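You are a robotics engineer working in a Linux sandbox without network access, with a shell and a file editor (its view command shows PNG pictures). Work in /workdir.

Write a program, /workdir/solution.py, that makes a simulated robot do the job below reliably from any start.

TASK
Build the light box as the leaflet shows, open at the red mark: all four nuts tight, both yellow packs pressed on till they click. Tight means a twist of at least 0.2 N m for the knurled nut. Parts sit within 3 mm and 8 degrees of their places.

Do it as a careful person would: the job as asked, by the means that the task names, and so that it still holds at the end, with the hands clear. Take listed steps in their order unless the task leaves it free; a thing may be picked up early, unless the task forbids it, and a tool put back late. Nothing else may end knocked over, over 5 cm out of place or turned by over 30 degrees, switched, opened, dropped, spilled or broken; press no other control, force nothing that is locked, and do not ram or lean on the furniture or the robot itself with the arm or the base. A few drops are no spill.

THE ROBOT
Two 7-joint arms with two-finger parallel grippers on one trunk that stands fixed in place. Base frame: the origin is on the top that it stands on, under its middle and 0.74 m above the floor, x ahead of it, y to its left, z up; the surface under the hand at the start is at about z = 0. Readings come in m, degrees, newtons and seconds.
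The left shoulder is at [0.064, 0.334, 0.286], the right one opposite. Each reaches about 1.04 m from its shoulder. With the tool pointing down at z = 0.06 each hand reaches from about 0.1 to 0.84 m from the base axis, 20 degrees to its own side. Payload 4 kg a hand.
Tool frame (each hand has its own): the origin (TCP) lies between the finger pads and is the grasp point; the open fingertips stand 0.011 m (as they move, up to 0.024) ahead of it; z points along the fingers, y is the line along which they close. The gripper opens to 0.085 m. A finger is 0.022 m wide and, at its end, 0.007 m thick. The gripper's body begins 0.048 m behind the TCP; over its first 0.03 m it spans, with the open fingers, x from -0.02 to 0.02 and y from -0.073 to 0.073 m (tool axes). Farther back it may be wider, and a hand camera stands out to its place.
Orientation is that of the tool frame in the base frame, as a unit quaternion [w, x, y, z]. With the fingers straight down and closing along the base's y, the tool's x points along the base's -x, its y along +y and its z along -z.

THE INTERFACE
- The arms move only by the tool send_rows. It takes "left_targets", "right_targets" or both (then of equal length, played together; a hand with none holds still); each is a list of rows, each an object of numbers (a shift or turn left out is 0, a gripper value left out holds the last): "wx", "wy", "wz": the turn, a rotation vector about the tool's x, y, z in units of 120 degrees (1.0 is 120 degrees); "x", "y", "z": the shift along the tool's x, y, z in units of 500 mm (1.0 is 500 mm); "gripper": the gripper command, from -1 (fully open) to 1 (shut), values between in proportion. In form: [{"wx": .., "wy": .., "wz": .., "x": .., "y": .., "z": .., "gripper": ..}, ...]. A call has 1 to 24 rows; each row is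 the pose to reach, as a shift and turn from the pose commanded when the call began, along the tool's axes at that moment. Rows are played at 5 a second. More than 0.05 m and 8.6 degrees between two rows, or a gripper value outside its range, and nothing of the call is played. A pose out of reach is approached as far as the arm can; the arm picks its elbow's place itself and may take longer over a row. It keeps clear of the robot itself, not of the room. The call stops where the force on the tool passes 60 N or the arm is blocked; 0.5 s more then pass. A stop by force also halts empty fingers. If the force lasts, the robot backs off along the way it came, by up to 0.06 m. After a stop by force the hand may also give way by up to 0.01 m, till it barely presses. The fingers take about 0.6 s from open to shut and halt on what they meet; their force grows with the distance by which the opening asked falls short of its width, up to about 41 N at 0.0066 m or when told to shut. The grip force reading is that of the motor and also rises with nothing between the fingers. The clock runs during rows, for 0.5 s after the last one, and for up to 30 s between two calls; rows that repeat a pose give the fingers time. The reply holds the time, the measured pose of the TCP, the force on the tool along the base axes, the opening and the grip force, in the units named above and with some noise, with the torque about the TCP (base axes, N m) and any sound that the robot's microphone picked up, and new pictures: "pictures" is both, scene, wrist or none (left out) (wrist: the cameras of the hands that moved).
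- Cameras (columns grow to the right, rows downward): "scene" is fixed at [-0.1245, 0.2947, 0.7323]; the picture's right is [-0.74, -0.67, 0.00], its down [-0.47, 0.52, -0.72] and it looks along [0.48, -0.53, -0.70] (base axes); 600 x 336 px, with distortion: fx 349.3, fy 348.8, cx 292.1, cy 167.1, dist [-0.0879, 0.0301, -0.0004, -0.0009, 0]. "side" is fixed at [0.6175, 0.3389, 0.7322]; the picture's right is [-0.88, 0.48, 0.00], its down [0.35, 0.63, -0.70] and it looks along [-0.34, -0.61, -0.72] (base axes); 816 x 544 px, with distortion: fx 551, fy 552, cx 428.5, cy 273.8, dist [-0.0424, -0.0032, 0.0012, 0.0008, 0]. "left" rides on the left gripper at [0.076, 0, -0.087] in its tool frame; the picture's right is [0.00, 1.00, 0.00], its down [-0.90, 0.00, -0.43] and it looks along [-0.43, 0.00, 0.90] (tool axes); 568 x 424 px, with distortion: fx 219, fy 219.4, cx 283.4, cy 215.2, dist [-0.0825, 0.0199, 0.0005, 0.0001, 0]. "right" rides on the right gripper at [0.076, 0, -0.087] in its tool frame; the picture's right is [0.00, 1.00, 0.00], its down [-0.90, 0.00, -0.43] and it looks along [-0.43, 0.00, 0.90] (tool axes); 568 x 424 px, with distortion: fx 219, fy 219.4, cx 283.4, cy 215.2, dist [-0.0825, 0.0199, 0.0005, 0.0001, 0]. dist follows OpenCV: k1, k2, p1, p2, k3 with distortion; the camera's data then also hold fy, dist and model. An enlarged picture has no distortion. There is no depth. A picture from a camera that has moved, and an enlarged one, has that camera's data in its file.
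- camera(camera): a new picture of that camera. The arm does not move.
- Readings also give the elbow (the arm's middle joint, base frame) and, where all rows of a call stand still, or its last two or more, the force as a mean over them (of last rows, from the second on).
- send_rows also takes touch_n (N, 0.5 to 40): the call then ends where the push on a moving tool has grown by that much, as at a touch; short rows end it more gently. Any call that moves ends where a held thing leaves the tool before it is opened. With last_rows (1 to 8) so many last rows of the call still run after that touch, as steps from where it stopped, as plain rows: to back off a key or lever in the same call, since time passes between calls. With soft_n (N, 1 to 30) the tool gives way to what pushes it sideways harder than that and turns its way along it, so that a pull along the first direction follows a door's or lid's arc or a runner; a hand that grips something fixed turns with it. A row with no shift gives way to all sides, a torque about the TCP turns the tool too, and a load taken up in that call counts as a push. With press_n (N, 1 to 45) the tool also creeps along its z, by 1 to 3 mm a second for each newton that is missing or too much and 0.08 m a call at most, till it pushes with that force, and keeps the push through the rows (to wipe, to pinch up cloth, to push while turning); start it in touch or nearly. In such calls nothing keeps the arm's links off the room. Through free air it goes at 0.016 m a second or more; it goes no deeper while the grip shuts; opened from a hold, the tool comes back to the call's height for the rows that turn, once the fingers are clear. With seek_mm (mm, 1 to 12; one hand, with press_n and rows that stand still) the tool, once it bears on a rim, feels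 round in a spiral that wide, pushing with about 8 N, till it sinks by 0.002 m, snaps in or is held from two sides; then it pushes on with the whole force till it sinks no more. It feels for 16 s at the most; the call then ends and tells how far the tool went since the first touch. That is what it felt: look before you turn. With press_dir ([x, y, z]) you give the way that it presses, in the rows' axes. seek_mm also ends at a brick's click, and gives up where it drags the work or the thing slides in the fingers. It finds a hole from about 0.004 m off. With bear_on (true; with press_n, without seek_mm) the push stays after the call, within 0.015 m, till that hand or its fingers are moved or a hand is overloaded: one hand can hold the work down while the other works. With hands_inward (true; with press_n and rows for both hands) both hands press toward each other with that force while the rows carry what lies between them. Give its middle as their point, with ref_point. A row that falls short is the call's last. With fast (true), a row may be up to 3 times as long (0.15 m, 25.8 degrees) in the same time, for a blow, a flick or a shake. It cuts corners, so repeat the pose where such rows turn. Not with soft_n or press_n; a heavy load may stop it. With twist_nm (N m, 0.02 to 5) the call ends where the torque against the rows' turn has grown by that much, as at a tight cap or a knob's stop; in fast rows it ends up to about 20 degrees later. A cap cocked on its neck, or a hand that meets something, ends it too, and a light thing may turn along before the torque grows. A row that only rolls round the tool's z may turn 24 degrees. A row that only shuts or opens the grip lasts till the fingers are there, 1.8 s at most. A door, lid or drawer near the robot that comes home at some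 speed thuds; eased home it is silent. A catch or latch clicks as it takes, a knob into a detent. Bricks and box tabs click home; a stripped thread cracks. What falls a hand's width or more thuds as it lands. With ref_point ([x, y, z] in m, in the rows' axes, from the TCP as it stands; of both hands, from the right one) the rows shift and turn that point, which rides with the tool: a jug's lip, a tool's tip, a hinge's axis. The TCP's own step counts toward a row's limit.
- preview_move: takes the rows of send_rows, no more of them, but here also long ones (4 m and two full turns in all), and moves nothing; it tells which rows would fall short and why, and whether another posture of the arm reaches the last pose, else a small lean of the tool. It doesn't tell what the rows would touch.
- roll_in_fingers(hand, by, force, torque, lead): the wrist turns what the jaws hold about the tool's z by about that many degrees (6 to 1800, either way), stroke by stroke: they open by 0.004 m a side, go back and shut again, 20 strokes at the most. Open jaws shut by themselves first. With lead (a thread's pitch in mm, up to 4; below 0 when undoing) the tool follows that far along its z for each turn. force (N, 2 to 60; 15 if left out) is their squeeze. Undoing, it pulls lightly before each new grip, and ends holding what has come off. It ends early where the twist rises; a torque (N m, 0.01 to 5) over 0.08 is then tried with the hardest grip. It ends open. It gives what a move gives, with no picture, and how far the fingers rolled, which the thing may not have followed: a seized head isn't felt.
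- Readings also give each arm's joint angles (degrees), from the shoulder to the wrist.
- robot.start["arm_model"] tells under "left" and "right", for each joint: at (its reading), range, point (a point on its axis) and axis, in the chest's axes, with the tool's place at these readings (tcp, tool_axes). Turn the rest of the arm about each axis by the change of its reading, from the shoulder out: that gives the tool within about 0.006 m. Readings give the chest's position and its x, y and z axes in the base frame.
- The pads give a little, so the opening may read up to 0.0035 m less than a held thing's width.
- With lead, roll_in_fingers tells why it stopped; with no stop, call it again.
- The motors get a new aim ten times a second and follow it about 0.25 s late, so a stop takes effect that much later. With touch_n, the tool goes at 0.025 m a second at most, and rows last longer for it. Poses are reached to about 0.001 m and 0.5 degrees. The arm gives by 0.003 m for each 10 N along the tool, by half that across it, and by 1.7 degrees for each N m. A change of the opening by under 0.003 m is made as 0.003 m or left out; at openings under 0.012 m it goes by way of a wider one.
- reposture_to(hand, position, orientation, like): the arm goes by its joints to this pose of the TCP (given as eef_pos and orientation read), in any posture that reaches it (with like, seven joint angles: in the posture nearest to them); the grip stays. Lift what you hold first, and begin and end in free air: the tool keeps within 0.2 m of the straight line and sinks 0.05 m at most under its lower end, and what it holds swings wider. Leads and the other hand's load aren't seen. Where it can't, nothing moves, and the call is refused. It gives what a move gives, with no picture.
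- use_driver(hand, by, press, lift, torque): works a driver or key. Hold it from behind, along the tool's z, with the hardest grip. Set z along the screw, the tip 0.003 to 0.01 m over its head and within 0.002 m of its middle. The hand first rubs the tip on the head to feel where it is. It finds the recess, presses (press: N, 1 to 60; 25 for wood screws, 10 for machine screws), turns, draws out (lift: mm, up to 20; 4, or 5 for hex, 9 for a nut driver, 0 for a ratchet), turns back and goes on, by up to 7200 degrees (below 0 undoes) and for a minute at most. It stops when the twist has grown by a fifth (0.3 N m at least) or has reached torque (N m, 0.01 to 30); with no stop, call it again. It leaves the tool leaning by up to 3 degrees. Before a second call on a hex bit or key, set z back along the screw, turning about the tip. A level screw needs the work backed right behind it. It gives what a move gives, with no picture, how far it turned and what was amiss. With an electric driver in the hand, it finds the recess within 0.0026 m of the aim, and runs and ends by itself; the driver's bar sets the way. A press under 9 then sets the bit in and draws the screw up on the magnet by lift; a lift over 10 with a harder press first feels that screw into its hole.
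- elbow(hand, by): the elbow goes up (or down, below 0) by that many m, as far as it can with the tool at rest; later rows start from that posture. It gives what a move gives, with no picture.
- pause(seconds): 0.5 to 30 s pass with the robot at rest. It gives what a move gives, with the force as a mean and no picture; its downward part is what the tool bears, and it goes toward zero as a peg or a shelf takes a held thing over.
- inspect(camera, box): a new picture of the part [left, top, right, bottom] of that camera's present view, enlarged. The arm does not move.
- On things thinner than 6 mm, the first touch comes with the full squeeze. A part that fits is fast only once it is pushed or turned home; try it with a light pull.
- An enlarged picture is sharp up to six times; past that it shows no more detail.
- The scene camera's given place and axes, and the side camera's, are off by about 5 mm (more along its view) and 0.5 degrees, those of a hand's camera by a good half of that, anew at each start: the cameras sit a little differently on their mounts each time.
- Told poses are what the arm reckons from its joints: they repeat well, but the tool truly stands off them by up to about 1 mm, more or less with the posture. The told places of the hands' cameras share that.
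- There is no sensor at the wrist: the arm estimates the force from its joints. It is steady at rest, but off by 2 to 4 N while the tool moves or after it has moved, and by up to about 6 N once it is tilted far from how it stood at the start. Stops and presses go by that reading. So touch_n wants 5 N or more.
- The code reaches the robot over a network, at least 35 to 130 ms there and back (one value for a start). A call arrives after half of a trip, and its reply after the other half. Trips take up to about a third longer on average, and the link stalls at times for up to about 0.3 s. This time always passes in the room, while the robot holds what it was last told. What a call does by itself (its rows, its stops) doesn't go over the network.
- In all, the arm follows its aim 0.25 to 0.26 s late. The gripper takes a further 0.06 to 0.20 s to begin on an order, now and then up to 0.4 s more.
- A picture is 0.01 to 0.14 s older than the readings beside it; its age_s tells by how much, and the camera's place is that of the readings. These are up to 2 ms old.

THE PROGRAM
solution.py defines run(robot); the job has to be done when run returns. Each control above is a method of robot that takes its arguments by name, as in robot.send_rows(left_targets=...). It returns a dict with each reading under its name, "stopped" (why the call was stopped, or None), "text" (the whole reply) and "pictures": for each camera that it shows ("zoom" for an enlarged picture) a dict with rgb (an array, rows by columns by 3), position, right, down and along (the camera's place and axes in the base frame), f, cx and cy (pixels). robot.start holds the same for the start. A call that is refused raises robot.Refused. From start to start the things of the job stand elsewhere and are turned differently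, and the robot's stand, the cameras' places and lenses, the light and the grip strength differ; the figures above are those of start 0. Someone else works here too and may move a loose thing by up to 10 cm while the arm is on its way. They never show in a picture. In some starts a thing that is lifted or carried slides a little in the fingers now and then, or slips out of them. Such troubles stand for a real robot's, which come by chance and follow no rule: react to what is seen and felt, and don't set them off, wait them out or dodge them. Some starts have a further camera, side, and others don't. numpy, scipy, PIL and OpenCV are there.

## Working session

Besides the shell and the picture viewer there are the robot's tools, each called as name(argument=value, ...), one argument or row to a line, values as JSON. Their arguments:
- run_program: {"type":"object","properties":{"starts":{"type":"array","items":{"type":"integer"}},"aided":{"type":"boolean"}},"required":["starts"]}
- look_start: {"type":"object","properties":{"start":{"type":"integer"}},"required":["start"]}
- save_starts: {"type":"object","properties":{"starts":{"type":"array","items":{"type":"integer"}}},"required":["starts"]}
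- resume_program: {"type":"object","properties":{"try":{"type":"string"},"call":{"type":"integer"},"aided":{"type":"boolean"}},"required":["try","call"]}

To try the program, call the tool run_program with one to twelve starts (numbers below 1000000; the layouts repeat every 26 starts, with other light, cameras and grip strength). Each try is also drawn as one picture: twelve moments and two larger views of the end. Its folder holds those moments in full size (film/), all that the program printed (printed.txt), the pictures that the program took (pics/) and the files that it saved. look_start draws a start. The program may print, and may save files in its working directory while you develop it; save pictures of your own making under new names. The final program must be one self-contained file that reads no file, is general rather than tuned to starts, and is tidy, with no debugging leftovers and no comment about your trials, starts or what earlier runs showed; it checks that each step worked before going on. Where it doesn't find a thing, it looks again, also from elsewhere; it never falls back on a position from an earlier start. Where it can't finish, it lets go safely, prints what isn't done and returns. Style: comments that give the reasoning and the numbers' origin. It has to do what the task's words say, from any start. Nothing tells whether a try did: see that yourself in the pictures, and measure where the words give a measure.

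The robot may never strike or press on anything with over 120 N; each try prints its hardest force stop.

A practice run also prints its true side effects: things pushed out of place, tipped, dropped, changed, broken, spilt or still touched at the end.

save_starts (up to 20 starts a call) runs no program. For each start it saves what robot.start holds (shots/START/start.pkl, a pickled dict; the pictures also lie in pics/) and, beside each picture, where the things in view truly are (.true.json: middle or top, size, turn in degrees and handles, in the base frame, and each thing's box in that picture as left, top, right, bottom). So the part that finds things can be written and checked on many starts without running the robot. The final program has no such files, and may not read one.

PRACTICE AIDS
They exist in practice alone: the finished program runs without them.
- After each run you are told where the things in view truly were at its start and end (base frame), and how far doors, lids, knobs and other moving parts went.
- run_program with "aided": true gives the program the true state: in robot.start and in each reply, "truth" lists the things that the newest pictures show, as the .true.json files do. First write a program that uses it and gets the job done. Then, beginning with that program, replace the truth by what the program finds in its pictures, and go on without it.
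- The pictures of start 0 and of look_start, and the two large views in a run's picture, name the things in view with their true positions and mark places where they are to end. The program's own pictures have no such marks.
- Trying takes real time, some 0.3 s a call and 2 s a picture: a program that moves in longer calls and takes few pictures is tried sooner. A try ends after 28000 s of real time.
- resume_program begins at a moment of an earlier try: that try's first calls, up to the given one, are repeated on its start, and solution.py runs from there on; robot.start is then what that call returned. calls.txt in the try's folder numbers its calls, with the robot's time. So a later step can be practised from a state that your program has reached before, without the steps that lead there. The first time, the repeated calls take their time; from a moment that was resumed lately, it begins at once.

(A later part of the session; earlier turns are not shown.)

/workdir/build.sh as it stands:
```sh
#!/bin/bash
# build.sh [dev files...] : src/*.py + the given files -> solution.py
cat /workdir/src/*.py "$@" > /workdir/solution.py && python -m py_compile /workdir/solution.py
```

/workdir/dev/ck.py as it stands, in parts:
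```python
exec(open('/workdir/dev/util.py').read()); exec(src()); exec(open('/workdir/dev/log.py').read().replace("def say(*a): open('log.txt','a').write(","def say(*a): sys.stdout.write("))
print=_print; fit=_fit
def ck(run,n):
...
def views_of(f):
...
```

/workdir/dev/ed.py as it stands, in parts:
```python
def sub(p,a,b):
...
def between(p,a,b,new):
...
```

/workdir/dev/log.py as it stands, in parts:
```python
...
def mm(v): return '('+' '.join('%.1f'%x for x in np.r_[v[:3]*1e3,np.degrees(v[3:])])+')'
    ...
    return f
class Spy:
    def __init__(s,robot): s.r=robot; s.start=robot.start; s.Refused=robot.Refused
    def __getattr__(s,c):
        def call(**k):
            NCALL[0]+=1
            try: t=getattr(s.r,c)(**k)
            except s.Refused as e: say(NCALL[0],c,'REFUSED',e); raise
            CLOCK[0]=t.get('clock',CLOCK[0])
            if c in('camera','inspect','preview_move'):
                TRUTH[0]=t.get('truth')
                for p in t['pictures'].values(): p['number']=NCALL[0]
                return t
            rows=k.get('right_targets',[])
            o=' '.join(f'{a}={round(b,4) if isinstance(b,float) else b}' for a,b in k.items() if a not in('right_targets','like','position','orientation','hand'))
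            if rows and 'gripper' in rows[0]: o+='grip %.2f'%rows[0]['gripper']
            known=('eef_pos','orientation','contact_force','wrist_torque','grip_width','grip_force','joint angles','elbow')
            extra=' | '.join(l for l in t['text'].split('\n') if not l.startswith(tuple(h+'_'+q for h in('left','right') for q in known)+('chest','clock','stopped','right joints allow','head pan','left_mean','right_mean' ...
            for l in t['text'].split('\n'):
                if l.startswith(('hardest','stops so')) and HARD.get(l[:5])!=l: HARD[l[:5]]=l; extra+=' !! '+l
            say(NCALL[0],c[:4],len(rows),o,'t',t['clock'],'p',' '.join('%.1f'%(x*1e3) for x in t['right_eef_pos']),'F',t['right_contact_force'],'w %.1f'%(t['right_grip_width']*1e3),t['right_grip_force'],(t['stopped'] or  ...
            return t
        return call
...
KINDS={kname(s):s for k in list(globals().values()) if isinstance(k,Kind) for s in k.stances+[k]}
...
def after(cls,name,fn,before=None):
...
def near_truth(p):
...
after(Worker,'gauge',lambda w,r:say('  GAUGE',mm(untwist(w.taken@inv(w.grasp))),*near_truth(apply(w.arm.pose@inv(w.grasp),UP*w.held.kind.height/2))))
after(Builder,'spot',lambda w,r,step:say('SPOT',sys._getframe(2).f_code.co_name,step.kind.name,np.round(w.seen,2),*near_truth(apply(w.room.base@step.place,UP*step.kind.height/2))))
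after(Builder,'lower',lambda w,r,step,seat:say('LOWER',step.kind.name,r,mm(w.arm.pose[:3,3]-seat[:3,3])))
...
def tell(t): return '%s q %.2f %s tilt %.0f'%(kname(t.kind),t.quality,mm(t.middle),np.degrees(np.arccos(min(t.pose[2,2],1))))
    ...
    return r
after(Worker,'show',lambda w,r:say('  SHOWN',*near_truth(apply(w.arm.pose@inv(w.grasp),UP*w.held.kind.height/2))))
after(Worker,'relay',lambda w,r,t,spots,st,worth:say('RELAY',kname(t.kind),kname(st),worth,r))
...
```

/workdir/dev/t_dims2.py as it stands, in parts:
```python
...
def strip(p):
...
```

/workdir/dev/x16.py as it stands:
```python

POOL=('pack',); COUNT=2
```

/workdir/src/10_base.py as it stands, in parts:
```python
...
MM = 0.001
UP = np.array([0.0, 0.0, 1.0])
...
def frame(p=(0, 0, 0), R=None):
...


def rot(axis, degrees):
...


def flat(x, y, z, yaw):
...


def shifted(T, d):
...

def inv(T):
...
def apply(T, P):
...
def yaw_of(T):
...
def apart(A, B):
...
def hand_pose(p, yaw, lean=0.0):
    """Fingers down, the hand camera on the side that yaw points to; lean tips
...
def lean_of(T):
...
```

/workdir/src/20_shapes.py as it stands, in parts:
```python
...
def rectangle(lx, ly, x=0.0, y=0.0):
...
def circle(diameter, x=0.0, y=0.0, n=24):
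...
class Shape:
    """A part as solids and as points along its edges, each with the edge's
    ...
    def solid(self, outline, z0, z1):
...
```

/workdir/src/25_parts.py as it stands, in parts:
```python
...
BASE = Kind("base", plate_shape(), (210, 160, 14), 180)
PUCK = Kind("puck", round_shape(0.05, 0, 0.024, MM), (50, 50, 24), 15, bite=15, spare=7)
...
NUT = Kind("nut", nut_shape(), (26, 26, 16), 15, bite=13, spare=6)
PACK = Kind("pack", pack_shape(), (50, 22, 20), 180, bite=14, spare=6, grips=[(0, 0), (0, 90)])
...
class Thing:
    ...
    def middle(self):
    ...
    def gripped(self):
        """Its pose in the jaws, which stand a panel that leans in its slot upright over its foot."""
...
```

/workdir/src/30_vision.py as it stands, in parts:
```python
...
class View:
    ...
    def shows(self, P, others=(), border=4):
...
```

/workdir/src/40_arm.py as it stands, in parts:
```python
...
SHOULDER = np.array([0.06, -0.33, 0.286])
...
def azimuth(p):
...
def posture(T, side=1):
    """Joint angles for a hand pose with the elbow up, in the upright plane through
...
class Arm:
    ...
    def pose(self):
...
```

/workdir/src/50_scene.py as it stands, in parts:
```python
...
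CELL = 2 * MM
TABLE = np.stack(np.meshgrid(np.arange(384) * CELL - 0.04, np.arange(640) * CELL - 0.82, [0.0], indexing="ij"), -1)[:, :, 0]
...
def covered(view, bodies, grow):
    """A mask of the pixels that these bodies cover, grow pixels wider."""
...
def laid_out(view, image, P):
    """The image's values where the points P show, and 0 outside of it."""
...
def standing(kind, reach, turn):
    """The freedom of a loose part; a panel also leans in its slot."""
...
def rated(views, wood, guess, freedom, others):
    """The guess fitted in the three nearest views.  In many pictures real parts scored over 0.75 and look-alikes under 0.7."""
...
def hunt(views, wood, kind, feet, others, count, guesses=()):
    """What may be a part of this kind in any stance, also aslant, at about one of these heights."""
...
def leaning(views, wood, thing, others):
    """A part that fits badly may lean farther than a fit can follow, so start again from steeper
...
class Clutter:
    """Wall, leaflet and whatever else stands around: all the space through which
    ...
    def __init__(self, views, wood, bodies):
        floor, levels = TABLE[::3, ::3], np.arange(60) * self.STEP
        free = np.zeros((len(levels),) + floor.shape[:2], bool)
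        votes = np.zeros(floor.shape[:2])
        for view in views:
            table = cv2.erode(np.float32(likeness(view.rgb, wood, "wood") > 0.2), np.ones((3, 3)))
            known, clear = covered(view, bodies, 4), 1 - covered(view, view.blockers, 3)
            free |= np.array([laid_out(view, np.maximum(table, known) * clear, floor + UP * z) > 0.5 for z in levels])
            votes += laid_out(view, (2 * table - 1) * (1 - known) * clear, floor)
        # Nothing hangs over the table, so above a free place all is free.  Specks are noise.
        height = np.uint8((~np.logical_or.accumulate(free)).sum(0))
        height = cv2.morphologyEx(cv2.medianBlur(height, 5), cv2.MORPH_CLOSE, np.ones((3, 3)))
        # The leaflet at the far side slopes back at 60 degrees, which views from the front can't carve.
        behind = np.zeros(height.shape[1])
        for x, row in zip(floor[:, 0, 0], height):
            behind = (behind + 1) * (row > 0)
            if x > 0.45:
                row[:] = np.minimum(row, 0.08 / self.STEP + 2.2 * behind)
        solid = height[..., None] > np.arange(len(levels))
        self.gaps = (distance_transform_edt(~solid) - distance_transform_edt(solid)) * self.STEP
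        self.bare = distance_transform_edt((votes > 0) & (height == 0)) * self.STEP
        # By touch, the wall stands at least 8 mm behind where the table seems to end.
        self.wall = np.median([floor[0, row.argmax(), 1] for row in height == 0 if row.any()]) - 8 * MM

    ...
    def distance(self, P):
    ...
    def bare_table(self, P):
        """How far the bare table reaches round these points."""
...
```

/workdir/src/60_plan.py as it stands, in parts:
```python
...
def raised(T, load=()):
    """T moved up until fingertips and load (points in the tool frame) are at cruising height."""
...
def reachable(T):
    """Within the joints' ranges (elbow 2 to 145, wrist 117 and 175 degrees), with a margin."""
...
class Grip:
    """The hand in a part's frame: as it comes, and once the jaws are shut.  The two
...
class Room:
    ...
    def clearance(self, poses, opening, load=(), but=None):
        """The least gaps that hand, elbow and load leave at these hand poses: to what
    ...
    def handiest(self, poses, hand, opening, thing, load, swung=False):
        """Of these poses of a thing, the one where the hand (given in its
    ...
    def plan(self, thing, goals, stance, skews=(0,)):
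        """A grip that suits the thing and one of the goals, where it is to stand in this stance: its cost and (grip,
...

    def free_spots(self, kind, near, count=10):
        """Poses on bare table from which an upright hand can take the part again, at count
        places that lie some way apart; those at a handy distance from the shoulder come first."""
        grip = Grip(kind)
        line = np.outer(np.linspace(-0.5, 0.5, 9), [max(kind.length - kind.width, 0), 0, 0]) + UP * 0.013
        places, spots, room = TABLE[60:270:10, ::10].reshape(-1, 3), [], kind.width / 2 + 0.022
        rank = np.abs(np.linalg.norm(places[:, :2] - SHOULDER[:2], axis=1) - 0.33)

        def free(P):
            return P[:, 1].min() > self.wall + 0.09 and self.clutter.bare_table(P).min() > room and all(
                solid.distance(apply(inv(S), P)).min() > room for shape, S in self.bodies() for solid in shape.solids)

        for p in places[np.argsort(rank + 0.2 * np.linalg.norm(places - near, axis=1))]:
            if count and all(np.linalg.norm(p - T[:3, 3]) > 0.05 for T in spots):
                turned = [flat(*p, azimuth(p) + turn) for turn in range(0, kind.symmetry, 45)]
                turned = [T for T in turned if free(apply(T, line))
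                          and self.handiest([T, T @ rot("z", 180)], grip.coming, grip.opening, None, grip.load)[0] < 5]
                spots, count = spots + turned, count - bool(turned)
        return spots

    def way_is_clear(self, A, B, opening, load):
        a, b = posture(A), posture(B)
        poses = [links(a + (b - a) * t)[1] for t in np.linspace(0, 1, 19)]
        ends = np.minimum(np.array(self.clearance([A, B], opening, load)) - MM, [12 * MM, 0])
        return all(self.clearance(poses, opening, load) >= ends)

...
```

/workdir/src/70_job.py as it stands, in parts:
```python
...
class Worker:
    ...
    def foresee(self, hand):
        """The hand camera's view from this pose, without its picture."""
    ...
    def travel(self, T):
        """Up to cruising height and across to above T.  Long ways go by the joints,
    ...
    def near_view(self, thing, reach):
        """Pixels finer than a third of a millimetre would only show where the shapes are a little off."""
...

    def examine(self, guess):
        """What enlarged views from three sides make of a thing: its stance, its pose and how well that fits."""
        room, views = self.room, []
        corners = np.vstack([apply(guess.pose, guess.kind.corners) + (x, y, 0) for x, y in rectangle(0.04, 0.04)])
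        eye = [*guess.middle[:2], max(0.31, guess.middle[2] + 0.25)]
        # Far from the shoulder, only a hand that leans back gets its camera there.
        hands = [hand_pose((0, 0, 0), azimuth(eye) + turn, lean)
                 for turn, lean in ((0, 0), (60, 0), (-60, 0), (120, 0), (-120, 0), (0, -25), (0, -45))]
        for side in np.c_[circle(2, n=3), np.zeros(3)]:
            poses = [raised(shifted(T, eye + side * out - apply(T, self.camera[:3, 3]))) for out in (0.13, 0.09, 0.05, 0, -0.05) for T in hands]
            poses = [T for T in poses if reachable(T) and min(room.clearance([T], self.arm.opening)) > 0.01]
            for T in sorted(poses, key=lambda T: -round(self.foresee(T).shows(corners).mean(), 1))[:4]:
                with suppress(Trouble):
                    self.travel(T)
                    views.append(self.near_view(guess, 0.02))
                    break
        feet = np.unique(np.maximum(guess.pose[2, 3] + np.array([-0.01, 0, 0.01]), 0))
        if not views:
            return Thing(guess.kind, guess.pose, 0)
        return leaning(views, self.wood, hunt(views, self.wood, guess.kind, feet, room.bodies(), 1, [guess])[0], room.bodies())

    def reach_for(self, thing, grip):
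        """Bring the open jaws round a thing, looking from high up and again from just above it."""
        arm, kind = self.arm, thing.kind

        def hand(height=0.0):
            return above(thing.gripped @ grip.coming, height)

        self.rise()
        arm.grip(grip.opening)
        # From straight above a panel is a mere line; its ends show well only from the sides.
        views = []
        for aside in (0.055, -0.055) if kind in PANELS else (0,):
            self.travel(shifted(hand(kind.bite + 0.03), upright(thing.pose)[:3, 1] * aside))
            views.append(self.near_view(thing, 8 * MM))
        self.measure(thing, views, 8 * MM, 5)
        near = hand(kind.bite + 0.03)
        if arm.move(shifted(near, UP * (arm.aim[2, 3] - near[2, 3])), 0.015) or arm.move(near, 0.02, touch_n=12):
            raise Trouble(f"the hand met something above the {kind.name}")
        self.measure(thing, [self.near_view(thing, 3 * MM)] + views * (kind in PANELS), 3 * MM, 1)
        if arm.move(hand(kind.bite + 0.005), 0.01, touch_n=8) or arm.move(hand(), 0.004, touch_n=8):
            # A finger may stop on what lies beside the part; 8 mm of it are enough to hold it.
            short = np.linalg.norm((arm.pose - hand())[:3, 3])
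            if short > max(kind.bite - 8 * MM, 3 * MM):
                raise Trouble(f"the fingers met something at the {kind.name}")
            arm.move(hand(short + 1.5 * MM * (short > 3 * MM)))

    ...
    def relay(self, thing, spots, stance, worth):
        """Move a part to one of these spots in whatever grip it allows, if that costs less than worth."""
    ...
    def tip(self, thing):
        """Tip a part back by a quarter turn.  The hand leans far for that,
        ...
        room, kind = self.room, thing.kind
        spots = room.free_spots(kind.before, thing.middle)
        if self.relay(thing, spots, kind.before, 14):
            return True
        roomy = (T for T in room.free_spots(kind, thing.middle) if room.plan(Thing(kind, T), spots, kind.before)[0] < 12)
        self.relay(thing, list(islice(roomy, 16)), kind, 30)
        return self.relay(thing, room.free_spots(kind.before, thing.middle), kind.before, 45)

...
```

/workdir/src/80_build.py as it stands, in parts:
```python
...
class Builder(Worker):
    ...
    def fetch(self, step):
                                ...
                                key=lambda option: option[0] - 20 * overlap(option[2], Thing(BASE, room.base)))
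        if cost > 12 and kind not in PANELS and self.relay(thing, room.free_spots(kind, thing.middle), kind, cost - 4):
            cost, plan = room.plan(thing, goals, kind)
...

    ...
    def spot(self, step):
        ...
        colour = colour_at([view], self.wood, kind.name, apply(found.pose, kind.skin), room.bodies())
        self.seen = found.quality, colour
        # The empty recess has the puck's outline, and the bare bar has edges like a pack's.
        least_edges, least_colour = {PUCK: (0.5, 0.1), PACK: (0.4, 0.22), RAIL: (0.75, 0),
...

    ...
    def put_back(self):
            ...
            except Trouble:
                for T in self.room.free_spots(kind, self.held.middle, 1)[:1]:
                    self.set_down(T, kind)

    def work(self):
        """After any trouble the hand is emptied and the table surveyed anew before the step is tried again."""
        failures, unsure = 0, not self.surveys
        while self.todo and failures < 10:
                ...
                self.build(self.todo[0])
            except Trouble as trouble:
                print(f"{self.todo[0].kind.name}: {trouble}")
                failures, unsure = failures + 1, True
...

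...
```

```bash
cd /workdir && cat dev/ed.py && cat > /tmp/e1.py <<'EOF'
exec(open('/workdir/dev/ed.py').read())
# --- views for a close look
between('src/70_job.py','''    def examine(self, guess):''','''    def reach_for(self, thing, grip):''','''    def viewpoints(self, thing):
        """For each of six sides the four hand poses that best show a thing and its surroundings; the best sides first."""
        room, sides = self.room, []
        corners = np.vstack([apply(thing.pose, thing.kind.corners) + (x, y, 0) for x, y in rectangle(0.04, 0.04)])
        hiding = [(shape, T, 0) for shape, T in room.bodies() + [(Shape(room.fixed), frame())]]
        eye = [*thing.middle[:2], max(0.31, thing.middle[2] + 0.25)]
        # Far from the shoulder, only a hand that leans back gets its camera there.
        hands = [hand_pose((0, 0, 0), azimuth(eye) + turn, lean)
                 for turn, lean in ((0, 0), (60, 0), (-60, 0), (120, 0), (-120, 0), (0, -25), (0, -45))]
        for side in np.c_[circle(2, n=6), np.zeros(6)][[0, 2, 4, 1, 3, 5]]:
            poses = [raised(shifted(T, eye + side * out - apply(T, self.camera[:3, 3])))
                     for out in (0.13, 0.09, 0.05, 0.2, 0, -0.05, 0.28) for T in hands]
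            poses = [(round(self.foresee(T).shows(corners, hiding).mean() * 5), T) for T in poses
                     if reachable(T) and min(room.clearance([T], self.arm.opening)) > 0.01]
            sides += [sorted(poses, key=lambda pose: -pose[0])[:4]] * bool(poses)
        return [[T for _, T in side] for side in sorted(sides, key=lambda side: -side[0][0])]

    def examine(self, guess):
        """What enlarged views from three sides make of a thing: its stance, its pose and how well that fits."""
        views, others = [], self.room.bodies()
        for poses in self.viewpoints(guess)[:3]:
            for T in poses:
                with suppress(Trouble):
                    self.travel(T)
                    views.append(self.near_view(guess, 0.02))
                    break
        if not views:
            return guess
        feet = np.unique(np.maximum(guess.pose[2, 3] + np.array([-0.01, 0, 0.01]), 0))
        found = leaning(views, self.wood, hunt(views, self.wood, guess.kind, feet, others, 1, [guess])[0], others)
        # Views tell height worst, and most things lie flat on the table, so that pose wins if it fits about as well.
        lying = Thing(found.kind, flat(*found.middle[:2], 0, yaw_of(found.pose)))
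        lying = rated(views, self.wood, lying, standing(found.kind, 8 * MM, 5), others)
        return lying if lying.quality > found.quality - 0.03 else found

''')
# --- free spots
between('src/60_plan.py','''    def free_spots(self, kind, near, count=10):''','''    def way_is_clear(''','''    def free_spots(self, thing, stance, count=10):
        """Poses on bare table from which an upright hand can take a thing again, at count
        places that lie some way apart; those at a handy distance from the shoulder come first."""
        grip, bodies = Grip(stance), self.bodies(thing)
        line = np.outer(np.linspace(-0.5, 0.5, 9), [max(stance.length - stance.width, 0), 0, 0]) + UP * 0.013
        places, spots, room = TABLE[60:270:5, ::5].reshape(-1, 3), [], stance.width / 2 + 0.022
        places = places[(self.clutter.bare_table(places) > room) & (places[:, 1] > self.wall + 0.09)]
        rank = np.abs(np.linalg.norm(places[:, :2] - SHOULDER[:2], axis=1) - 0.33)

        def free(T):
            P = apply(T, line)
            return (P[:, 1].min() > self.wall + 0.09 and self.clutter.bare_table(P).min() > room
                    and all(solid.distance(apply(inv(S), P)).min() > room for shape, S in bodies for solid in shape.solids)
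                    and self.handiest([T, T @ rot("z", 180)], grip.coming, grip.opening, thing, grip.load)[0] < 5)

        for p in places[np.argsort(rank + 0.2 * np.linalg.norm(places - thing.middle, axis=1))]:
            if count and all(np.linalg.norm(p - T[:3, 3]) > 0.05 for T in spots):
                # A long part fits only at a few angles.
                turns = range(0, stance.symmetry, 15 if stance.length > 0.15 else 45)
                turned = list(filter(free, (flat(*p, azimuth(p) + turn) for turn in turns)))
                spots, count = spots + turned, count - bool(turned)
        return spots

''')
sub('src/70_job.py','spots = room.free_spots(kind.before, thing.middle)','spots = room.free_spots(thing, kind.before)')
sub('src/70_job.py','room.free_spots(kind, thing.middle) if','room.free_spots(thing, kind) if')
sub('src/70_job.py','self.relay(thing, room.free_spots(kind.before, thing.middle)','self.relay(thing, room.free_spots(thing, kind.before)')
sub('src/80_build.py','room.free_spots(kind, thing.middle), kind, cost - 4','room.free_spots(thing, kind), kind, cost - 4')
sub('src/80_build.py','self.room.free_spots(kind, self.held.middle, 1)','self.room.free_spots(self.held, kind, 1)')
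sub('src/50_scene.py','''        votes = np.zeros(floor.shape[:2])
''','''        votes = np.zeros(floor.shape[:2])
        # Under a part on a holder the table isn't bare.
        on_holders = [(shape, T) for shape, T in bodies if T[2, 3] > 4 * MM]
''')
sub('src/50_scene.py','''            known, clear = covered(view, bodies, 4), 1 - covered(view, view.blockers, 3)
            free |= np.array([laid_out(view, np.maximum(table, known) * clear, floor + UP * z) > 0.5 for z in levels])
            votes += laid_out(view, (2 * table - 1) * (1 - known) * clear, floor)
''','''            known, clear = np.maximum(table, covered(view, bodies, 4)), 1 - covered(view, view.blockers, 3)
            free |= np.array([laid_out(view, known * clear, floor + UP * z) > 0.5 for z in levels])
            votes += laid_out(view, (2 * known - 1) * (1 - covered(view, on_holders, 4)) * clear, floor)
''')
EOF
python /tmp/e1.py && ./build.sh && grep -n "free_spots" src/*.py dev/*.py | cut -c1-150
```

```text
def sub(p,a,b):
    p='/workdir/'+p; s=open(p).read(); assert s.count(a)==1,(p,a,s.count(a)); open(p,'w').write(s.replace(a,b))
def between(p,a,b,new):
    p='/workdir/'+p; s=open(p).read(); assert s.count(a)==1,(p,a,s.count(a)); i=s.index(a); j=s.index(b,i) if b else len(s); open(p,'w').write(s[:i]+new+s[j:])
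src/60_plan.py:124:    def free_spots(self, thing, stance, count=10):
src/70_job.py:299:        spots = room.free_spots(thing, kind.before)
src/70_job.py:302:        roomy = (T for T in room.free_spots(thing, kind) if room.plan(Thing(kind, T), spots, kind.before)[0] < 12)
src/70_job.py:304:        return self.relay(thing, room.free_spots(thing, kind.before), kind.before, 45)
src/80_build.py:124:        if cost > 12 and kind not in PANELS and self.relay(thing, room.free_spots(thing, kind), kind, cost - 4):
src/80_build.py:301:                for T in self.room.free_spots(self.held, kind, 1)[:1]:
dev/t_cov2.py:12:    spots=room.free_spots(kind,room.base[:3,3],3) if own else []
dev/t_spots.py:10:        s=room.free_spots(kind,room.base[:3,3]); out.append('%s %d/%d'%(name,len({tuple(T[:2,3]) for T in s}),len(s)))
dev/t_tip.py:26:            k2=t.kind; sp=room.free_spots(k2,t.middle); sb=room.free_spots(k2.before,t.middle)
dev/t_tip2.py:15:        c,S3=room.handiest(room.free_spots(k1,t.middle),tip@g.shut,g.opening,t,g.load)
dev/x15.py:24:    S=next(room.free_spots(Thing(big,flat(.3,-.1,0,0)))); say('SPOT',short(S))
```

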